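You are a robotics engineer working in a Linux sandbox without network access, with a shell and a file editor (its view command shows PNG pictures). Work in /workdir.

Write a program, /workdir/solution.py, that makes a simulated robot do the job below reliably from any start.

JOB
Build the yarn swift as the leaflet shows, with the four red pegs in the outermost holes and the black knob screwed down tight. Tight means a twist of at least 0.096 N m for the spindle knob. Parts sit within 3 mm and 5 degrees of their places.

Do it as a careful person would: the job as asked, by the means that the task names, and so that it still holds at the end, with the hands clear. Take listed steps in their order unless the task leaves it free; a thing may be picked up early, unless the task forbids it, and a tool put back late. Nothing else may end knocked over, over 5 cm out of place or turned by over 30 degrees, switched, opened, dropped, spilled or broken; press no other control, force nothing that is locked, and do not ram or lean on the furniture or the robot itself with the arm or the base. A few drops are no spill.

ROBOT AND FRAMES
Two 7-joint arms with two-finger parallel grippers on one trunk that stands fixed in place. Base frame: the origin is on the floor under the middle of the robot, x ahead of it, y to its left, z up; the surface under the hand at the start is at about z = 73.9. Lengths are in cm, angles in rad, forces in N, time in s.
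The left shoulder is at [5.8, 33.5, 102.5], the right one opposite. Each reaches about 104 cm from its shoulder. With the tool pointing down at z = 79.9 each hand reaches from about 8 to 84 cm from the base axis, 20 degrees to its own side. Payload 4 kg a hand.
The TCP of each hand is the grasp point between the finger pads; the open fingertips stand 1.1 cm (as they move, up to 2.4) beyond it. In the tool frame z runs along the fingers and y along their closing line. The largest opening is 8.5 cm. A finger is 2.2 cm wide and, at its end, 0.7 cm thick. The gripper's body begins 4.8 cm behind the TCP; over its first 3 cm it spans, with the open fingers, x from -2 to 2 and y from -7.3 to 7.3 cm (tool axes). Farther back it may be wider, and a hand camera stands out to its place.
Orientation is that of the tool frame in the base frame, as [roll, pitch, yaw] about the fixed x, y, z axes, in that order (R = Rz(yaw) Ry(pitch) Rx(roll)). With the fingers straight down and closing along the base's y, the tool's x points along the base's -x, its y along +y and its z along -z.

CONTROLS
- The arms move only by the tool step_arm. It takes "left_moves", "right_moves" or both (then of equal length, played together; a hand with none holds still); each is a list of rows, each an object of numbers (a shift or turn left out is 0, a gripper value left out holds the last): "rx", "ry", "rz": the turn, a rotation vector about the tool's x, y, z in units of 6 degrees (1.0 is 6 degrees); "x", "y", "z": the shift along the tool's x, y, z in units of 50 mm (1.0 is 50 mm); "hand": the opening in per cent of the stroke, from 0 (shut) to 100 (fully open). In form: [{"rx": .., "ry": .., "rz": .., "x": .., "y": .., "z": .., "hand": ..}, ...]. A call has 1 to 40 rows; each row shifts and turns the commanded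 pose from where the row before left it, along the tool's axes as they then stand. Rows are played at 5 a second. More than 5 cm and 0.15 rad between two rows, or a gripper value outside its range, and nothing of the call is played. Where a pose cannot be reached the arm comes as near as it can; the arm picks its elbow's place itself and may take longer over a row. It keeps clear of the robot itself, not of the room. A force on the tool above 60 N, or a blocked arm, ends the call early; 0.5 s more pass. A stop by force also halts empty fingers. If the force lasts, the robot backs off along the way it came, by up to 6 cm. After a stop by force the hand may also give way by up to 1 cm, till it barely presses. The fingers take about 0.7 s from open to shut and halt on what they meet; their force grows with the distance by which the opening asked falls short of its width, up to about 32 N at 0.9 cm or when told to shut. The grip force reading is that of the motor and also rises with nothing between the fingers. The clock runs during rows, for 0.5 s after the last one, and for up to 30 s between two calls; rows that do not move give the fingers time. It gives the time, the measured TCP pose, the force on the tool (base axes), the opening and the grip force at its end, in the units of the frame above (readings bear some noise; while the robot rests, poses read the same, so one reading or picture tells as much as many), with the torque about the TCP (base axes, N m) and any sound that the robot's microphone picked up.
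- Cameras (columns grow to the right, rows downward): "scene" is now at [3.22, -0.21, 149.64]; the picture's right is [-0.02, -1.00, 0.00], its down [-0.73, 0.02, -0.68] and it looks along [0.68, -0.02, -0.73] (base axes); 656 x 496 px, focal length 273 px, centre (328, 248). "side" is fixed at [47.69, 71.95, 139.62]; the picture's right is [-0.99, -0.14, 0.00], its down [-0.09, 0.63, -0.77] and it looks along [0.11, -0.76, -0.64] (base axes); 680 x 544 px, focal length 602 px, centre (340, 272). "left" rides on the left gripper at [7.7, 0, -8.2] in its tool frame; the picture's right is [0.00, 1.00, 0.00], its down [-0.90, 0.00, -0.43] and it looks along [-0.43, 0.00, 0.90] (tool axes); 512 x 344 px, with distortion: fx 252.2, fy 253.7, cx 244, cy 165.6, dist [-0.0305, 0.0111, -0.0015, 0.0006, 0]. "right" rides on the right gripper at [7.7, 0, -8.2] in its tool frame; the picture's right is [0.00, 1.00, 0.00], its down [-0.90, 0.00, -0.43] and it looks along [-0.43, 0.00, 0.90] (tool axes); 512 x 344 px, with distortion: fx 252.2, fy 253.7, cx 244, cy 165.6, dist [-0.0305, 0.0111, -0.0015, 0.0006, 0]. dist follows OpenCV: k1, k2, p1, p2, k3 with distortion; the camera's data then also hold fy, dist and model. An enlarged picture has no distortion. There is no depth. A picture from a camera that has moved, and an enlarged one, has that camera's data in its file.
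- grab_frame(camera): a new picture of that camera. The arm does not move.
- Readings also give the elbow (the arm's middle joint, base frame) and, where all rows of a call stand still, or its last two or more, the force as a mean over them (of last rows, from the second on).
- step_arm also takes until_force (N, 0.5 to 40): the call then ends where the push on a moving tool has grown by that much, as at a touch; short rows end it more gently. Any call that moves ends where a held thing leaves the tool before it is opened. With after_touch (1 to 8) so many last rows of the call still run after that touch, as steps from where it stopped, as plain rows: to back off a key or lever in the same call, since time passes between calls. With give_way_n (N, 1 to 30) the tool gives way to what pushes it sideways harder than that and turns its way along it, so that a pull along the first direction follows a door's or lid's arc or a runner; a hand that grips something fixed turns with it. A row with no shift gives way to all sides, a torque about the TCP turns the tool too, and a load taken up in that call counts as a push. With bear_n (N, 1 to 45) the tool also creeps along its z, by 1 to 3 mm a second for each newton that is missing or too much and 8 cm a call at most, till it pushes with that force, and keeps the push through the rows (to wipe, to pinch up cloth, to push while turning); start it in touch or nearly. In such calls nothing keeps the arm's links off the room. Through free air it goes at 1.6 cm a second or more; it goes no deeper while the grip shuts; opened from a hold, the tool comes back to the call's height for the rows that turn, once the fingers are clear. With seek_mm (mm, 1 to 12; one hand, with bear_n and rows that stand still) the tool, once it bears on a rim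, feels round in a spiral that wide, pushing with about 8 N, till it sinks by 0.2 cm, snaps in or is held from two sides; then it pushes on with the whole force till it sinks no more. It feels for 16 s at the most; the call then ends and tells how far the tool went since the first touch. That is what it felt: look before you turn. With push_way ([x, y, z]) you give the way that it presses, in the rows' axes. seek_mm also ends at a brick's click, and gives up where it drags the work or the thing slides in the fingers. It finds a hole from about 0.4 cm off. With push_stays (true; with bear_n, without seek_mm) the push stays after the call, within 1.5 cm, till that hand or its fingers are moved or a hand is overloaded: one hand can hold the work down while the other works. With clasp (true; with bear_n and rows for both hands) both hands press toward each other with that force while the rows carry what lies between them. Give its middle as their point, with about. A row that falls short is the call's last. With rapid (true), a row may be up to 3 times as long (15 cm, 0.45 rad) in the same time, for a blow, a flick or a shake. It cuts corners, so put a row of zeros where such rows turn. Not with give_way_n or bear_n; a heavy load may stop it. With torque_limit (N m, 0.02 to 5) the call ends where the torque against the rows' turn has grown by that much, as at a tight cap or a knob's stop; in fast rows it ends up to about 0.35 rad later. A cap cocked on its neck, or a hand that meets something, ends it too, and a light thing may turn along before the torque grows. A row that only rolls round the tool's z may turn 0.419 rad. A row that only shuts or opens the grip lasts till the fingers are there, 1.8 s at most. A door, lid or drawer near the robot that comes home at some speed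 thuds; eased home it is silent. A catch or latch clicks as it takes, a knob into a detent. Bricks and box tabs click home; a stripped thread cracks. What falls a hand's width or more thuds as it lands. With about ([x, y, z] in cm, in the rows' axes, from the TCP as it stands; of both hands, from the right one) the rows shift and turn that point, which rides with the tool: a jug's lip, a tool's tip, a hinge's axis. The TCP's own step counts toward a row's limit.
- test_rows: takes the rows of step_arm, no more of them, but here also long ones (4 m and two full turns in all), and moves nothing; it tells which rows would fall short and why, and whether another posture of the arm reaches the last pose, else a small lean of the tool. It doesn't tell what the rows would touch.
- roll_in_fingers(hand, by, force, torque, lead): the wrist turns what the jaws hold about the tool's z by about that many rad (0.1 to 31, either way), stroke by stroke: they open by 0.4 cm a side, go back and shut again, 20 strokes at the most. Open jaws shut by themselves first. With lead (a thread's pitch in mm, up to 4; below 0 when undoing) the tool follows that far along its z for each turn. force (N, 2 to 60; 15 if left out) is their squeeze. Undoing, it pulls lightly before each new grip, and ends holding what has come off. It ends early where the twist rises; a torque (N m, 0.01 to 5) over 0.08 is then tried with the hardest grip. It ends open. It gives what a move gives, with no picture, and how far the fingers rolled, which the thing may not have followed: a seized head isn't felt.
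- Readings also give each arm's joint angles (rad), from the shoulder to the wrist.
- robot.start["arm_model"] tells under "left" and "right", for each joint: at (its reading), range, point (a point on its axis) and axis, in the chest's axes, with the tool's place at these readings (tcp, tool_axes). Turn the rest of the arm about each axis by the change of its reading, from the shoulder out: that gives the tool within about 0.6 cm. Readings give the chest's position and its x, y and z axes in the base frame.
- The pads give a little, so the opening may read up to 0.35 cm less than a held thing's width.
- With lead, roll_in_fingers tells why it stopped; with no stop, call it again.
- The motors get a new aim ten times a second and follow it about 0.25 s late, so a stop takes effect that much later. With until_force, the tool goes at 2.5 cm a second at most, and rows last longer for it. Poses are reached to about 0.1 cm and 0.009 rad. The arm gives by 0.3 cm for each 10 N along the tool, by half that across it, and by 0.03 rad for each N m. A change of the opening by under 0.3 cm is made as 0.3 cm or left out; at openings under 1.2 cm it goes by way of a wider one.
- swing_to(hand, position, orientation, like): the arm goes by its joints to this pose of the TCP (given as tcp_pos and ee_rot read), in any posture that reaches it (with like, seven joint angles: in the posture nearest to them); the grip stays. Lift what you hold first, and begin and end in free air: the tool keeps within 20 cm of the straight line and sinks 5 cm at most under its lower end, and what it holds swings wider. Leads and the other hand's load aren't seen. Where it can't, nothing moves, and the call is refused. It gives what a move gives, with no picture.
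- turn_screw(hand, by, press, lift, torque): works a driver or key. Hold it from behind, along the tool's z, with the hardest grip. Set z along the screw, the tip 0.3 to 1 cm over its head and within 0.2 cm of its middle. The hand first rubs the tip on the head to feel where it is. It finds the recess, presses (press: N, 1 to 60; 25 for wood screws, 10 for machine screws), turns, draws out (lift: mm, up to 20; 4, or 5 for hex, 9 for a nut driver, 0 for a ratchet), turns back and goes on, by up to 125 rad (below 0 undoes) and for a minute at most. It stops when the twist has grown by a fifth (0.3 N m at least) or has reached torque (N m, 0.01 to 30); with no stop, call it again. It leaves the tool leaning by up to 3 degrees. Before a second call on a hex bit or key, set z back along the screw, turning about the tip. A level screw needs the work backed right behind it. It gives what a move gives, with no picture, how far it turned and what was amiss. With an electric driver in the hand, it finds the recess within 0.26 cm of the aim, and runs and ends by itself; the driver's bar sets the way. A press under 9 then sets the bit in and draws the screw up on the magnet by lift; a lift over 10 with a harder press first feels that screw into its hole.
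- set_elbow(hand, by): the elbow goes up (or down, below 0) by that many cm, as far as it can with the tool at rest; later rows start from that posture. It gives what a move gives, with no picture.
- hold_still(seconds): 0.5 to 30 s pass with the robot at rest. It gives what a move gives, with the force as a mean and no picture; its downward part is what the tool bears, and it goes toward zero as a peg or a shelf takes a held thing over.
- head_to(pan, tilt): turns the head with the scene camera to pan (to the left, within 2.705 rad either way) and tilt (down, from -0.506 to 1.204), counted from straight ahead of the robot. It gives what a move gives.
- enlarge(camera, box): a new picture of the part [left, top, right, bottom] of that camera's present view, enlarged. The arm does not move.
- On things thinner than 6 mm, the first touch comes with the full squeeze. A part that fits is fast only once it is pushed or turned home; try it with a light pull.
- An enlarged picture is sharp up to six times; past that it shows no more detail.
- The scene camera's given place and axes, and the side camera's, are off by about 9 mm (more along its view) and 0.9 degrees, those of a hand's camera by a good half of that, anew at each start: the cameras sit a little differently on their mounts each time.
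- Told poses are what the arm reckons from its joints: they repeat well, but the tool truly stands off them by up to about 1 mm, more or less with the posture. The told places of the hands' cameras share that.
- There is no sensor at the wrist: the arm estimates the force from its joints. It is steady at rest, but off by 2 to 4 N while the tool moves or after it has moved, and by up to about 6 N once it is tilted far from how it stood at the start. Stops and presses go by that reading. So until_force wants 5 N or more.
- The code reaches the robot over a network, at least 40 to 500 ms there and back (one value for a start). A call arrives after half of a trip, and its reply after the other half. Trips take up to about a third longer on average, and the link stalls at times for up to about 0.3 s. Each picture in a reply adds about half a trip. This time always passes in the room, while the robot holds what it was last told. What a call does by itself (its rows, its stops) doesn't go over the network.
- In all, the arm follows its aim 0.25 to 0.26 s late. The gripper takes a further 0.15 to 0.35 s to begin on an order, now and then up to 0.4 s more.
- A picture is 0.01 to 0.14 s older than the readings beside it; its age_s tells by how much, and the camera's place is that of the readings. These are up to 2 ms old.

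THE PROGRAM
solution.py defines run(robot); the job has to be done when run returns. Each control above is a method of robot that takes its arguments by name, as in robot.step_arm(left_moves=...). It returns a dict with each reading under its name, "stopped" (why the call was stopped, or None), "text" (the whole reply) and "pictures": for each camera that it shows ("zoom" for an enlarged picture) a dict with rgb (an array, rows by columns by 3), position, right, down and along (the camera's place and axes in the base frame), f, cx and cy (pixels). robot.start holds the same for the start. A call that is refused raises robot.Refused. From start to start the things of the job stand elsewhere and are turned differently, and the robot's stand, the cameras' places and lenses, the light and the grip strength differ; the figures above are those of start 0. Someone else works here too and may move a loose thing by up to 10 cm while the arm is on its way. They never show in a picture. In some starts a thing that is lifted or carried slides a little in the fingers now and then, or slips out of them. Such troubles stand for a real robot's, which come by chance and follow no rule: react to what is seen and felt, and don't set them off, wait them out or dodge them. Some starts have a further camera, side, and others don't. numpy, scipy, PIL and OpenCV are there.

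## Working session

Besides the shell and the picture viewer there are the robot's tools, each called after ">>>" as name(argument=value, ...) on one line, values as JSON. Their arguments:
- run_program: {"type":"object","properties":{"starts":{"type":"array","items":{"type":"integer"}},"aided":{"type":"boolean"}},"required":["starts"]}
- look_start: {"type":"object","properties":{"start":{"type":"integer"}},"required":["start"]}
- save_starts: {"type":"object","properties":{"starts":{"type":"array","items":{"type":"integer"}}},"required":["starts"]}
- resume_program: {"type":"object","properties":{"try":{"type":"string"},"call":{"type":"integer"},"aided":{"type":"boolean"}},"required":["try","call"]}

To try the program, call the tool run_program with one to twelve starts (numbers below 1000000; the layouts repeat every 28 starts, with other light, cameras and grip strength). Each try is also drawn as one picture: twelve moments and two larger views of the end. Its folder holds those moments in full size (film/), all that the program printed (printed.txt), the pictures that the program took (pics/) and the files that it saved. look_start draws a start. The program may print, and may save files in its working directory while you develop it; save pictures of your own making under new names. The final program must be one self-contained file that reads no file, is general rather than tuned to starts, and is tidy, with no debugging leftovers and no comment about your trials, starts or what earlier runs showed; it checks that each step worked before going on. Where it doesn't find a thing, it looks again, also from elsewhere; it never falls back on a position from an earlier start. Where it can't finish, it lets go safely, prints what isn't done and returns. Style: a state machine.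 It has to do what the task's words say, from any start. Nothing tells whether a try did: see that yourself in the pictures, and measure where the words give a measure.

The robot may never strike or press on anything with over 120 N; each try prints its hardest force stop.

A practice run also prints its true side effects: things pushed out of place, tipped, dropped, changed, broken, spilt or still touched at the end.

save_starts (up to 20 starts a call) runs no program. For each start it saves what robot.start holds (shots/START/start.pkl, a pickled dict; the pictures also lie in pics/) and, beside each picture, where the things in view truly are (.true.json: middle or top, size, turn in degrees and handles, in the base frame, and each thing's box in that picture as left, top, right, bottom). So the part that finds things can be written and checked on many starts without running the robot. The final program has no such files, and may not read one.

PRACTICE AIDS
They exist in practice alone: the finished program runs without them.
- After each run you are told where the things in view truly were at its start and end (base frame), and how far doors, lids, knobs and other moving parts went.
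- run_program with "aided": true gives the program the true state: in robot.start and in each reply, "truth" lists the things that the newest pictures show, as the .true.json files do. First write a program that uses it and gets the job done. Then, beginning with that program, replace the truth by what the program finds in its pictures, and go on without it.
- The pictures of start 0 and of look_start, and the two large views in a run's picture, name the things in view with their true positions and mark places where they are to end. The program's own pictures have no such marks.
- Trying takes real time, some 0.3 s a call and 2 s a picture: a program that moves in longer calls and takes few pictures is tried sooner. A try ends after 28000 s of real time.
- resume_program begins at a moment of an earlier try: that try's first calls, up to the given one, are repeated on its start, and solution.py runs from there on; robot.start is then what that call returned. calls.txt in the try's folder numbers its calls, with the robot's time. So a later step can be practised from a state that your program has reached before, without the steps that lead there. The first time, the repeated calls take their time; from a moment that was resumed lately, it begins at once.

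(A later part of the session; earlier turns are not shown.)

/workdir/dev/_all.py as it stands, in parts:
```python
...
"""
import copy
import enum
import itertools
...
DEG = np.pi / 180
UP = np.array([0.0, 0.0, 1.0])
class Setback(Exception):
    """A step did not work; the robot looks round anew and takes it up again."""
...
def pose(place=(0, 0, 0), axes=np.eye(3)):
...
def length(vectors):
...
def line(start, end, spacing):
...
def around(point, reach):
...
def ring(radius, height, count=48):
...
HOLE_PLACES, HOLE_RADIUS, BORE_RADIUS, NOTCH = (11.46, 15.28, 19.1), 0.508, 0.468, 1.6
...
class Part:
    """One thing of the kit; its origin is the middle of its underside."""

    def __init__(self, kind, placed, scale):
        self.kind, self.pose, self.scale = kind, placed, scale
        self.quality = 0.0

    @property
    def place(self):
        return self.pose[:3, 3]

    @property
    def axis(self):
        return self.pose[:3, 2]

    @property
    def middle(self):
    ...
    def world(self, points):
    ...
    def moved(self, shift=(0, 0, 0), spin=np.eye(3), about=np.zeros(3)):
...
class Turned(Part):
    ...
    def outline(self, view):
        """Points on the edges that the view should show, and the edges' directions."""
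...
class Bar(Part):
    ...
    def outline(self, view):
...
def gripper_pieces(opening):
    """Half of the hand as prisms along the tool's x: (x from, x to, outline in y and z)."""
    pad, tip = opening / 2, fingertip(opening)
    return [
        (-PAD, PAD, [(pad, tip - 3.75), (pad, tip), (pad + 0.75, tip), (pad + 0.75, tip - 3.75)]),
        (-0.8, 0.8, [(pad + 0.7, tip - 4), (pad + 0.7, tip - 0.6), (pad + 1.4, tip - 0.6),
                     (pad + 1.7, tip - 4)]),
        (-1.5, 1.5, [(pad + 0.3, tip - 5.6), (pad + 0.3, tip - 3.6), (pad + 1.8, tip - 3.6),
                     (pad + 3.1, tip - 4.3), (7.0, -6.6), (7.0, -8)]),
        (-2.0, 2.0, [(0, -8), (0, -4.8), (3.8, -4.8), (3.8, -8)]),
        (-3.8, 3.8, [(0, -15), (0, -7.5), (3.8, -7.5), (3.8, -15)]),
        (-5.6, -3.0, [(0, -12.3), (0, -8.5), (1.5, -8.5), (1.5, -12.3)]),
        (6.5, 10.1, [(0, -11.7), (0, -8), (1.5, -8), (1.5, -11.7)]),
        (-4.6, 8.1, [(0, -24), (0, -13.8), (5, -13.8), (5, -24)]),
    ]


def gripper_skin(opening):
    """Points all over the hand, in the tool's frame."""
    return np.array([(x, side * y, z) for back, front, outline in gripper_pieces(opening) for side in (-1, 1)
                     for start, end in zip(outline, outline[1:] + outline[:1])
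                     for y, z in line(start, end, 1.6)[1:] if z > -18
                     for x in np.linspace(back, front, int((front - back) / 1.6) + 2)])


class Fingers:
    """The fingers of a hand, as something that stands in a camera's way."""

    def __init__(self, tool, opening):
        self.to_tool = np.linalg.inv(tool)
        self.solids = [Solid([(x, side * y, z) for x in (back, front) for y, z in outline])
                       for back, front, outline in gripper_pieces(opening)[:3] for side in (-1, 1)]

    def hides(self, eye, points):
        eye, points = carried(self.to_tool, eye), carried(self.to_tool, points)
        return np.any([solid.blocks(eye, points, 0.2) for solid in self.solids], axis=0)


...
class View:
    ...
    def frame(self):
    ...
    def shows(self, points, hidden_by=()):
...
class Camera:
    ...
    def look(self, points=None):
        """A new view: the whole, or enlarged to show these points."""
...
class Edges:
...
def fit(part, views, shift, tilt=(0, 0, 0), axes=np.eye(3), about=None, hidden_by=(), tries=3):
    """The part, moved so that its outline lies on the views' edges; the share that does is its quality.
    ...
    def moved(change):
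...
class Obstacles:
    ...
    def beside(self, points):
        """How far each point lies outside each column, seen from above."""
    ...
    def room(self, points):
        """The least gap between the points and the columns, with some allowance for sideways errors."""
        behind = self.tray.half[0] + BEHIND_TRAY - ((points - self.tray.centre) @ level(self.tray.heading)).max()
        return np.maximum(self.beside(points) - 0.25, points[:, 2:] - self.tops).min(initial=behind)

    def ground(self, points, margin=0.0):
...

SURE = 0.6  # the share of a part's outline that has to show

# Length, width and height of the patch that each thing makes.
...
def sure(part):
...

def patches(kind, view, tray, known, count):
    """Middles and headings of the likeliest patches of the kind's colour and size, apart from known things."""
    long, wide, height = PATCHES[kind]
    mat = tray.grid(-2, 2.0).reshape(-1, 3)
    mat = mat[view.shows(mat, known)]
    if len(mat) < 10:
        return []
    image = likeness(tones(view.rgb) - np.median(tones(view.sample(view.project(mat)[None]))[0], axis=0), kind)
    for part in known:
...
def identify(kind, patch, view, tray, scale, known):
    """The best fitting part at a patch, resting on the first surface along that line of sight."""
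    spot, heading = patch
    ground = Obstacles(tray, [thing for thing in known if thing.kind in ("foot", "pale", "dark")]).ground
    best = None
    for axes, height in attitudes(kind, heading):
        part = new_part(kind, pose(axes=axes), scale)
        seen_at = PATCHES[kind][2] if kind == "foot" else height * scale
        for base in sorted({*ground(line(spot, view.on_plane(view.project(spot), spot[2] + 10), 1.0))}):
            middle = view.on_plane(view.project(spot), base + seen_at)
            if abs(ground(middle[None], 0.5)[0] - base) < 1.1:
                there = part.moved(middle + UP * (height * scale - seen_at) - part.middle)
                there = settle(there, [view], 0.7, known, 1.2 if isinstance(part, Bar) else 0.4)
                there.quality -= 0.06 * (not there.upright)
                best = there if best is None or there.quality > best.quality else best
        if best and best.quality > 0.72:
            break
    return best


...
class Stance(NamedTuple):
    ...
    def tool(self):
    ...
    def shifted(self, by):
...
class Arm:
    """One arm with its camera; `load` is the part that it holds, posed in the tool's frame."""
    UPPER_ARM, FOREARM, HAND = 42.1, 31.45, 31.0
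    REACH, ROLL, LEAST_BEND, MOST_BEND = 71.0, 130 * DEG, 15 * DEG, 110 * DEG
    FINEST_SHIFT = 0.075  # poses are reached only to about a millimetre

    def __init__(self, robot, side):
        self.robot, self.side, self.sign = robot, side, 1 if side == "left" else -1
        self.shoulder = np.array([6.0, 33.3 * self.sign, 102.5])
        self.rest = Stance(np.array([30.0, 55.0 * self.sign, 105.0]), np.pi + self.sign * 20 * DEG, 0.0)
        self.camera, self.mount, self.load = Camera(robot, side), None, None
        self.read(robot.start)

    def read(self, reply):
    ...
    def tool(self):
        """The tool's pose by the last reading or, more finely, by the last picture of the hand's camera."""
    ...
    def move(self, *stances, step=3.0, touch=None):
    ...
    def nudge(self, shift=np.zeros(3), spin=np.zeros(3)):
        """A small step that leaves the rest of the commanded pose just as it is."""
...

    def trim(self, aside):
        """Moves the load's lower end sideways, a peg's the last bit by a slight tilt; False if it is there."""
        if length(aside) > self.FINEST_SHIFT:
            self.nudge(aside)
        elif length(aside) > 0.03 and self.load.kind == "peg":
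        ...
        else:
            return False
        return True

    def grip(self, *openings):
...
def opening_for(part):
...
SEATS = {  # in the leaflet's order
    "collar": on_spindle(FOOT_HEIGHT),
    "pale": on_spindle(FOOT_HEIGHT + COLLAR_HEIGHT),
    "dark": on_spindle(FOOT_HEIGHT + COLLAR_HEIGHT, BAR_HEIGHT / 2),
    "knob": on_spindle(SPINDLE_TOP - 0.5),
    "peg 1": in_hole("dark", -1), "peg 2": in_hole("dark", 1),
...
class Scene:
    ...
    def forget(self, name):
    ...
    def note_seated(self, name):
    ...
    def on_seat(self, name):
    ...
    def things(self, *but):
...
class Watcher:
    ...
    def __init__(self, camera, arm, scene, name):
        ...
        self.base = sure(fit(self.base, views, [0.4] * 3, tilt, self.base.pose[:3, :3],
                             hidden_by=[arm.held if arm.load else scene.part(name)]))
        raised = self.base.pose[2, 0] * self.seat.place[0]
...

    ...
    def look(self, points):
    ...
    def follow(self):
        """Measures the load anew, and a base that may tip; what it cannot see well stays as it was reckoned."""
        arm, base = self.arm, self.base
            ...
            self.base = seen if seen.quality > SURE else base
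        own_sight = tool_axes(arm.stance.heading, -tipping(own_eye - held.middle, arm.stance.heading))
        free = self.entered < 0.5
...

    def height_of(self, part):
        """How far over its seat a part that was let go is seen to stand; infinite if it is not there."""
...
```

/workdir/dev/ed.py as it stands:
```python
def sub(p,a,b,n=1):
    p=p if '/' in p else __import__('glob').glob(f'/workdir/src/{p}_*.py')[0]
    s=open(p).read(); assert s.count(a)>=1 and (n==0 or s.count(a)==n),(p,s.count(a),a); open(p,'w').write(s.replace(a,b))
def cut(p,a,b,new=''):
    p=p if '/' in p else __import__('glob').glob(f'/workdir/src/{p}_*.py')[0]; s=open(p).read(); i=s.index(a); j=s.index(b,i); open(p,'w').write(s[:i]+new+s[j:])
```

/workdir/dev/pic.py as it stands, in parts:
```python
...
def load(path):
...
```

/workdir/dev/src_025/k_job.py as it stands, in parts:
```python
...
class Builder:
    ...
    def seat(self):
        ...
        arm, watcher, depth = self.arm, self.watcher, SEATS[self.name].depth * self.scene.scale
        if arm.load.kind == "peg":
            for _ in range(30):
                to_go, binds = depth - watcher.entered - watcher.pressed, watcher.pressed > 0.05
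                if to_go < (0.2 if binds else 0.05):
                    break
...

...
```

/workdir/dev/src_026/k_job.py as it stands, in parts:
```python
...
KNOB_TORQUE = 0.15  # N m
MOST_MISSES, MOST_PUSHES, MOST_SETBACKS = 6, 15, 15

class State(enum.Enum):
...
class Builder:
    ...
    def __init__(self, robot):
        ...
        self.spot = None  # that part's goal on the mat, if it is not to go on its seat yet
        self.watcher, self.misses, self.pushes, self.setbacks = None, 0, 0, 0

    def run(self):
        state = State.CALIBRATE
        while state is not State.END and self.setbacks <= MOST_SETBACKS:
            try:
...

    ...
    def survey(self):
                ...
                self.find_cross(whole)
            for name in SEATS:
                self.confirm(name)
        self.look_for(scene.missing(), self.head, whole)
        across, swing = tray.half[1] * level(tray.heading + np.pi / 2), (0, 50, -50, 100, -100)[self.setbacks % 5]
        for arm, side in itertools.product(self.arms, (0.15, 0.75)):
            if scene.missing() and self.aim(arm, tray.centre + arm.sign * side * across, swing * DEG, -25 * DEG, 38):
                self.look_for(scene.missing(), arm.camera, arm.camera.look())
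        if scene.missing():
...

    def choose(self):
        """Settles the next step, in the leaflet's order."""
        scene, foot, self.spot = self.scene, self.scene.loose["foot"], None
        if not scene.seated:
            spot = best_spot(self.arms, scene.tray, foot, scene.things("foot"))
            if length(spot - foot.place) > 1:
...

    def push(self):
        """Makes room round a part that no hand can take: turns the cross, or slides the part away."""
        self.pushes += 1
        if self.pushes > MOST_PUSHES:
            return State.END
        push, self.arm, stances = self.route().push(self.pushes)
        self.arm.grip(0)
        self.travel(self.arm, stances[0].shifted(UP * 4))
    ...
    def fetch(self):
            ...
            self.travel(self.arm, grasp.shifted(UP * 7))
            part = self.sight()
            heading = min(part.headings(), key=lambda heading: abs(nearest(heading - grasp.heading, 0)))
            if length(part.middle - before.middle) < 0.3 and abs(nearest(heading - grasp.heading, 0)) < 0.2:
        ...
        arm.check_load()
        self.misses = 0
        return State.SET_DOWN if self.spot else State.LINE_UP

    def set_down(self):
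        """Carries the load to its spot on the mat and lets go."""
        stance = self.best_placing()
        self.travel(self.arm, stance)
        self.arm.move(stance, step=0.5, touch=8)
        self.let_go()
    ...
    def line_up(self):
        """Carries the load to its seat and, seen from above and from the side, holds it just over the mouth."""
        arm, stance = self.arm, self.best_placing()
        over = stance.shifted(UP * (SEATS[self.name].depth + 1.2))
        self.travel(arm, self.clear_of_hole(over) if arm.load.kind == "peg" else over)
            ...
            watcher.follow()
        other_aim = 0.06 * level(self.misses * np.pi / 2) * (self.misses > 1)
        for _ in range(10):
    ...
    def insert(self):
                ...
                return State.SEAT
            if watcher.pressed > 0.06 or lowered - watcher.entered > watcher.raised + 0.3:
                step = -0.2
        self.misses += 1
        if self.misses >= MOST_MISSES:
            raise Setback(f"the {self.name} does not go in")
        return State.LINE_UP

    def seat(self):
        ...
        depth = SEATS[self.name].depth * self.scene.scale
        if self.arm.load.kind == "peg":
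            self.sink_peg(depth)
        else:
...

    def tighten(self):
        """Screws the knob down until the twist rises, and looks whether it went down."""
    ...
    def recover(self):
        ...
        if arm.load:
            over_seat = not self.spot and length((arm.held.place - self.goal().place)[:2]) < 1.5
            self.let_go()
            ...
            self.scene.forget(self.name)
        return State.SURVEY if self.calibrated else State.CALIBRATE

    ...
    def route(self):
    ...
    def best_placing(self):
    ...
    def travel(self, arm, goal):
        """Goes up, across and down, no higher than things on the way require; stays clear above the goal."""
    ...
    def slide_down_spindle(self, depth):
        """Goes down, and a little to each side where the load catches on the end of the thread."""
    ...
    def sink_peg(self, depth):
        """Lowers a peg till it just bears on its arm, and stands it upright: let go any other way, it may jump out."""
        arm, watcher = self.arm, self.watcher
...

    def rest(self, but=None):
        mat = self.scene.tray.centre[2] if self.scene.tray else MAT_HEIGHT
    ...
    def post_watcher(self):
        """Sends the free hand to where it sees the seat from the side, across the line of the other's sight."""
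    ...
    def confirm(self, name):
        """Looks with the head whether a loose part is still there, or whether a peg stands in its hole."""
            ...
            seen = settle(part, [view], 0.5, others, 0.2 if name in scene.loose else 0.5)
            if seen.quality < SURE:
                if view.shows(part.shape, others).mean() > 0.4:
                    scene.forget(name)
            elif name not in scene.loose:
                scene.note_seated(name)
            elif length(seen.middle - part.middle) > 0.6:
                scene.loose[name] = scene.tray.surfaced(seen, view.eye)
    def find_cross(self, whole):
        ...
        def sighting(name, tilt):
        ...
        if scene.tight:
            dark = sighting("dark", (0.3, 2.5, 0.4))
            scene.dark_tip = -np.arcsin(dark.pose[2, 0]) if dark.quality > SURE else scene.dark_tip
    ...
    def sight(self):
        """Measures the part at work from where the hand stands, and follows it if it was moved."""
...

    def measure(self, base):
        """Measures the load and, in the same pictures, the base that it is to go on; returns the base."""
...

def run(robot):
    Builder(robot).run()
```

```bash
cd /workdir && python3 - <<'E'
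exec(open('dev/ed.py').read())
# collision model
sub('b',"""        (-3.8, 3.8, [(0, -15), (0, -7.5), (3.8, -7.5), (3.8, -15)]),
""","")
sub('b',"""        (-4.6, 8.1, [(0, -24), (0, -13.8), (5, -13.8), (5, -24)]),
""","""        (3.7, 8.1, [(0, -19), (0, -13.8), (5, -13.8), (5, -19)]),
""")
cut('b','    """Points all over the hand, in the tool',"\n\nclass Fingers",'''    """Points all over the hand and its wrist, in the tool's frame."""
    hand = [(x, side * y, z) for back, front, outline in gripper_pieces(opening) for side in (-1, 1)
            for start, end in zip(outline, outline[1:] + outline[:1]) for y, z in line(start, end, 1.6)[1:]
            for x in np.linspace(back, front, int((front - back) / 1.6) + 2)]
    return np.vstack([hand, *(ring(np.interp(back, (13, 14, 28), (4, 4.8, 5.6)), -back, 18)
                              for back in range(8, 37, 2))])
''')
sub('e',"""        return np.maximum(self.beside(points) - 0.25, points[:, 2:] - self.tops).min(initial=behind)
""","""        low = points[points[:, 2] < self.tops.max(initial=0) + 4]
        return np.maximum(self.beside(low) - 0.25, low[:, 2:] - self.tops).min(initial=behind)
""")
# arm
sub('f','''    def trim(self, aside):''','''    def align(self, axis, shift=np.zeros(3)):
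        """A small step that also tilts the load about its lower end, if it is out of line with the axis."""
        spin = np.cross(self.held.axis, axis)
        spin *= length(spin) > self.FINEST_TILT
        self.nudge(shift + np.cross(spin, self.tool[:3, 3] - self.held.place), spin)

    def trim(self, aside):''')
sub('f',"    FINEST_SHIFT = 0.075  # poses are reached only to about a millimetre\n","    FINEST_SHIFT, FINEST_TILT = 0.075, 0.4 * DEG  # poses are reached only to about a millimetre and half a degree\n")
# watcher
cut('j',"                             hidden_by=[arm.held if arm.load else scene.part(name)]))","    @property\n    def entered",'''                             hidden_by=[arm.held if arm.load else scene.on_seat(name)]))
        self.outward = self.base.pose[:3, 0] * self.seat.place[0] * self.base.scale
        self.level = self.mouth[2] - self.outward[2] * (self.outward[2] > 0.12)  # a peg may tip the other end up

    @property
    def mouth(self):
        return self.seat.mouth(self.base)

    @property
    def axis(self):
        """The way that the seat points: up, or a little inward on the raised end of a bar."""
        return UP + self.outward * min(self.pressed + 0.1, 0) / HOLE_PLACES[-1] ** 2

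    @property
    def aside(self):
        """The level way from the load's lower end to the seat's axis."""
        return (self.mouth - self.axis * max(self.entered, 0) - self.arm.held.place) * (1, 1, 0)

''')
cut('j','        """Measures the load anew, and a base',"        own_sight =",'''        """Measures a base that may tip anew, and the load as far as it is in sight."""
        arm, base = self.arm, self.base
        own_eye, view, held = arm.camera.look().eye, self.look(around(self.mouth + 2 * UP, 3.5)), arm.held
        if isinstance(base, Bar):
            self.base = first_clear(fit(base, [view], [0.03] * 3, np.array([0.3, 0.7, 0.2]) * play * DEG,
                                        base.pose[:3, :3], hidden_by=[held], tries=play) for play in (1, 3))
''')
sub('e','''def patches(kind,''','''def first_clear(fits):
    """Of ever wider fits, the first that is clearly right, or else the best."""
    best = None
    for part in fits:
        best = part if best is None or part.quality > best.quality else best
        if best.quality > CLEAR:
            break
    return sure(best)


def patches(kind,''')
sub('e',"SURE = 0.6  # the share of a part's outline that has to show\n","SURE, CLEAR = 0.6, 0.72  # the share of a part's outline that has to show, and that leaves no doubt\n")
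sub('e',"if best and best.quality > 0.72:","if best and best.quality > CLEAR:")
# job
sub('k',"MOST_MISSES, MOST_PUSHES, MOST_SETBACKS = 6, 15, 15","MOST_MISSES, MOST_STEPS, MOST_SETBACKS = 6, 50, 25")
sub('k',"        self.watcher, self.misses, self.pushes, self.setbacks = None, 0, 0, 0\n","""        self.unchecked, self.checked = set(), set()  # seats that need a close look, and that have just had one
        self.watcher, self.misses, self.steps, self.setbacks = None, 0, 0, 0
""")
sub('k',"while state is not State.END and self.setbacks <= MOST_SETBACKS:","while state is not State.END and self.setbacks <= MOST_SETBACKS and self.steps <= MOST_STEPS:")
sub('k',"""            for name in SEATS:
                self.confirm(name)
""","""            for name in SEATS:
                if name not in self.unchecked | self.checked:
                    self.confirm(name)
            if self.unchecked:
                self.arm, self.name, self.spot = self.arms[self.setbacks % 2], min(self.unchecked), None
                return State.VERIFY
""")
sub('k',"""        scene, foot, self.spot = self.scene, self.scene.loose["foot"], None
""","""        scene, foot, self.spot = self.scene, self.scene.loose["foot"], None
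        self.steps, self.checked = self.steps + 1, set()
""")
sub('k',"""        self.pushes += 1
        if self.pushes > MOST_PUSHES:
            return State.END
        push, self.arm, stances = self.route().push(self.pushes)
""","""        push, self.arm, stances = self.route().push(self.steps)
""")
cut('k',"        stance = self.best_placing()\n        self.travel(self.arm, stance)\n","        self.sight()\n        return State.SURVEY","""        self.travel(self.arm, self.best_placing())
        with contextlib.suppress(Setback):  # a load that is not seen clearly is set down as it was reckoned
            self.measure_load()
        stance = self.best_placing()
        self.travel(self.arm, stance)
        self.arm.move(stance, step=0.3, touch=8)
        self.let_go()
""")
sub('k',"import copy\n","import contextlib\nimport copy\n") if False else sub('a',"import copy\n","import contextlib\nimport copy\n")
sub('k',"""        arm, stance = self.arm, self.best_placing()
""","""        self.misses += 1
        if self.misses >= MOST_MISSES:
            raise Setback(f"the {self.name} does not go in")
        arm, stance = self.arm, self.best_placing()
""")
sub('k',"        self.misses = 0\n        return State.SET_DOWN","        self.misses = -1\n        return State.SET_DOWN")
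sub('k',"""        other_aim = 0.06""","""        if arm.load.kind == "peg":
            arm.align(watcher.axis)
            watcher.follow()
        other_aim = 0.06""")
sub('k',"""            if watcher.pressed > 0.06 or lowered - watcher.entered > watcher.raised + 0.3:
                step = -0.2
        self.misses += 1
        if self.misses >= MOST_MISSES:
            raise Setback(f"the {self.name} does not go in")
""","""            if watcher.pressed > 0.06 or lowered - watcher.entered > 0.3:
                step = -0.2
""")
cut('k',"""        if self.arm.load.kind == "peg":
            self.sink_peg(depth)""","    def tighten(self):",'''        if self.arm.load.kind != "peg":
            self.slide_down_spindle(depth)
        elif not self.sink_peg(depth):
            return State.LINE_UP
        self.unchecked.add(self.name)
        self.let_go()
        return State.VERIFY

    def verify(self):
        """Looks closely whether a part sits on its seat."""
        scene, name, goal = self.scene, self.name, self.goal()
        height = self.post_watcher().height_of(goal)
        self.unchecked.remove(name)
        if height < np.inf:
            self.checked.add(name)
            scene.forget(name)
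            scene.loose[name] = goal.moved(UP * height)
        elif goal.kind == "peg":
            scene.forget(name)
        if height > 0.25:
            raise Setback(f"the {name} is not seated")
        scene.note_seated(name)
        return State.SURVEY

''')
cut('k',"            over_seat = not self.spot and","        return State.SURVEY if self.calibrated","""            if not self.spot and length((arm.held.place - self.goal().place)[:2]) < 1.5:
                self.unchecked.add(self.name)
            self.let_go()
            if self.name not in self.unchecked:
                self.scene.forget(self.name)
""")
cut('k','        """Lowers a peg till it just bears',"    def rest(self",'''        """Lowers a peg in line with its hole till it just bears on the level arm; False if it does not get there."""
        watcher = self.watcher
        for attempt in range(35):
            gap, pressed = depth - watcher.entered, watcher.pressed
            if pressed > -0.1 and gap < (0.1 + 0.008 * attempt if pressed > 0.04 else -0.1):
                return True
            if watcher.entered < 0.1:
                break
            step = -0.1 if pressed > 0.15 else 0.2 if gap - pressed > 0.25 else 0.1
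            aside = watcher.aside * (pressed > 0.04 or length(watcher.aside) > 0.06) / 2
            self.arm.align(watcher.axis, aside - UP * step)
            watcher.follow()
        return False

    def let_go(self):
        """Opens the fingers gently and rises off the part."""
        arm = self.arm
        self.scene.loose[self.name], arm.load = arm.held, None
        arm.grip(*(opening_for(self.scene.loose[self.name]) - np.array([1.8, 1.45, 1.1, 0.4])))
        self.travel(arm, arm.stance.shifted(UP * 8))

''')
sub('k',"""            if seen.quality < SURE:
                if view.shows(part.shape, others).mean() > 0.4:
                    scene.forget(name)
""","""            if seen.quality < SURE:
                if name in scene.seated:
                    self.unchecked.add(name)
                elif view.shows(part.shape, others).mean() > 0.4:
                    scene.forget(name)
""")
sub('k','sighting("dark", (0.3, 2.5, 0.4))','sighting("dark", (0.3, 2.5, 1))')
cut('k',"    def measure(self, base):","\n\ndef run(robot)",'''    def measure_load(self):
        """Measures how the load sits in the fingers; returns the views."""
        arm, held = self.arm, self.arm.held
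        views = [arm.camera.look(), arm.camera.look(held.world(held.focus))]
        tipped = 1 if held.kind in ("collar", "knob") else 4
        arm.held = first_clear(fit(held, views, (0.25 * play, 0.1, 0.3 * play),
                                   np.array([0.5, tipped * play, 0.7]) * DEG, arm.tool[:3, :3], arm.stance.place,
                                   self.scene.things()) for play in (1, 3))
        return views

    def measure(self, base):
        """Measures the load and, in the same pictures, the base that it is to go on; returns the base."""
        seat = SEATS[self.name]
        views = [*self.measure_load(), self.arm.camera.look(around(seat.mouth(base), 2))]
        tilt = np.array([0.3, 0.3, 1]) * DEG * isinstance(base, Bar)
        return sure(fit(base, views, (0.4, 0.4, 0.15), tilt, about=seat.mouth(base),
                        hidden_by=[self.arm.held, *self.scene.things(seat.base)]))
''')
E
grep -n "misses" src/k_job.py; awk 'length>120{print FILENAME": "FNR}' src/*.py
```

```text
24:        self.watcher, self.misses, self.steps, self.setbacks = None, 0, 0, 0
143:        self.misses = -1
160:        self.misses += 1
161:        if self.misses >= MOST_MISSES:
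176:        other_aim = 0.06 * level(self.misses * np.pi / 2) * (self.misses > 1)
```

```bash
cd /workdir && ls src dev && cat dev/mk.sh && wc -l src/*
```

```text
dev:
_all.py
base.py
cache
cal_010_start1.pkl
cal_010_start10.pkl
cal_010_start12.pkl
cal_010_start13.pkl
cal_010_start2.pkl
cal_010_start7.pkl
cal_012_start11.pkl
cal_012_start14.pkl
cal_012_start15.pkl
cal_012_start16.pkl
cal_012_start17.pkl
cal_012_start19.pkl
cal_012_start3.pkl
cal_012_start4.pkl
cal_012_start5.pkl
cal_012_start6.pkl
cal_012_start8.pkl
cal_012_start9.pkl
cal_013_start0.pkl
cal_013_start3.pkl
cal_013_start8.pkl
cmd.py
cyc.py
debug.py
e1.py
e10.py
e11.py
e2.py
e3.py
e4.py
e5.py
e6.py
e7.py
e8.py
e9.py
ed.py
f.py
fits_016_start3.pkl
fits_016_start9.pkl
gv.py
h.py
jj.py
joints.npy
lay.py
lg.py
list.py
m.png
m0.png
m1.png
mc.py
mk.sh
mont.py
p1.py
pic.py
plot.py
prof.py
prof.txt
r1.py
rel.py
res.py
resid.py
src_016
src_021
src_023
src_024
src_025
src_026
src_old
st.py
t1.py
t10.py
t11.py
t12.py
t2.py
t3.py
t4.py
t5.py
t6.py
t7.py
t8.py
t9.py
tt.py
v1.py
v2.py
v3.py
x1.py
x_release.py

src:
a_geom.py
b_parts.py
c_fit.py
d_calib.py
e_find.py
f_arm.py
g_plan.py
h_scene.py
i_route.py
j_watch.py
k_job.py
#!/bin/sh
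# mk.sh [dev [extra files]] : builds solution.py
cd /workdir; cat src/[a-y]_*.py > solution.py
if [ "$1" = dev ]; then shift; cat dev/debug.py "$@" >> solution.py; fi
python3 -m py_compile solution.py && wc -l solution.py
  127 src/a_geom.py
  225 src/b_parts.py
  188 src/c_fit.py
   44 src/d_calib.py
  233 src/e_find.py
  185 src/f_arm.py
  132 src/g_plan.py
  102 src/h_scene.py
  103 src/i_route.py
   73 src/j_watch.py
  527 src/k_job.py
 1939 total
```

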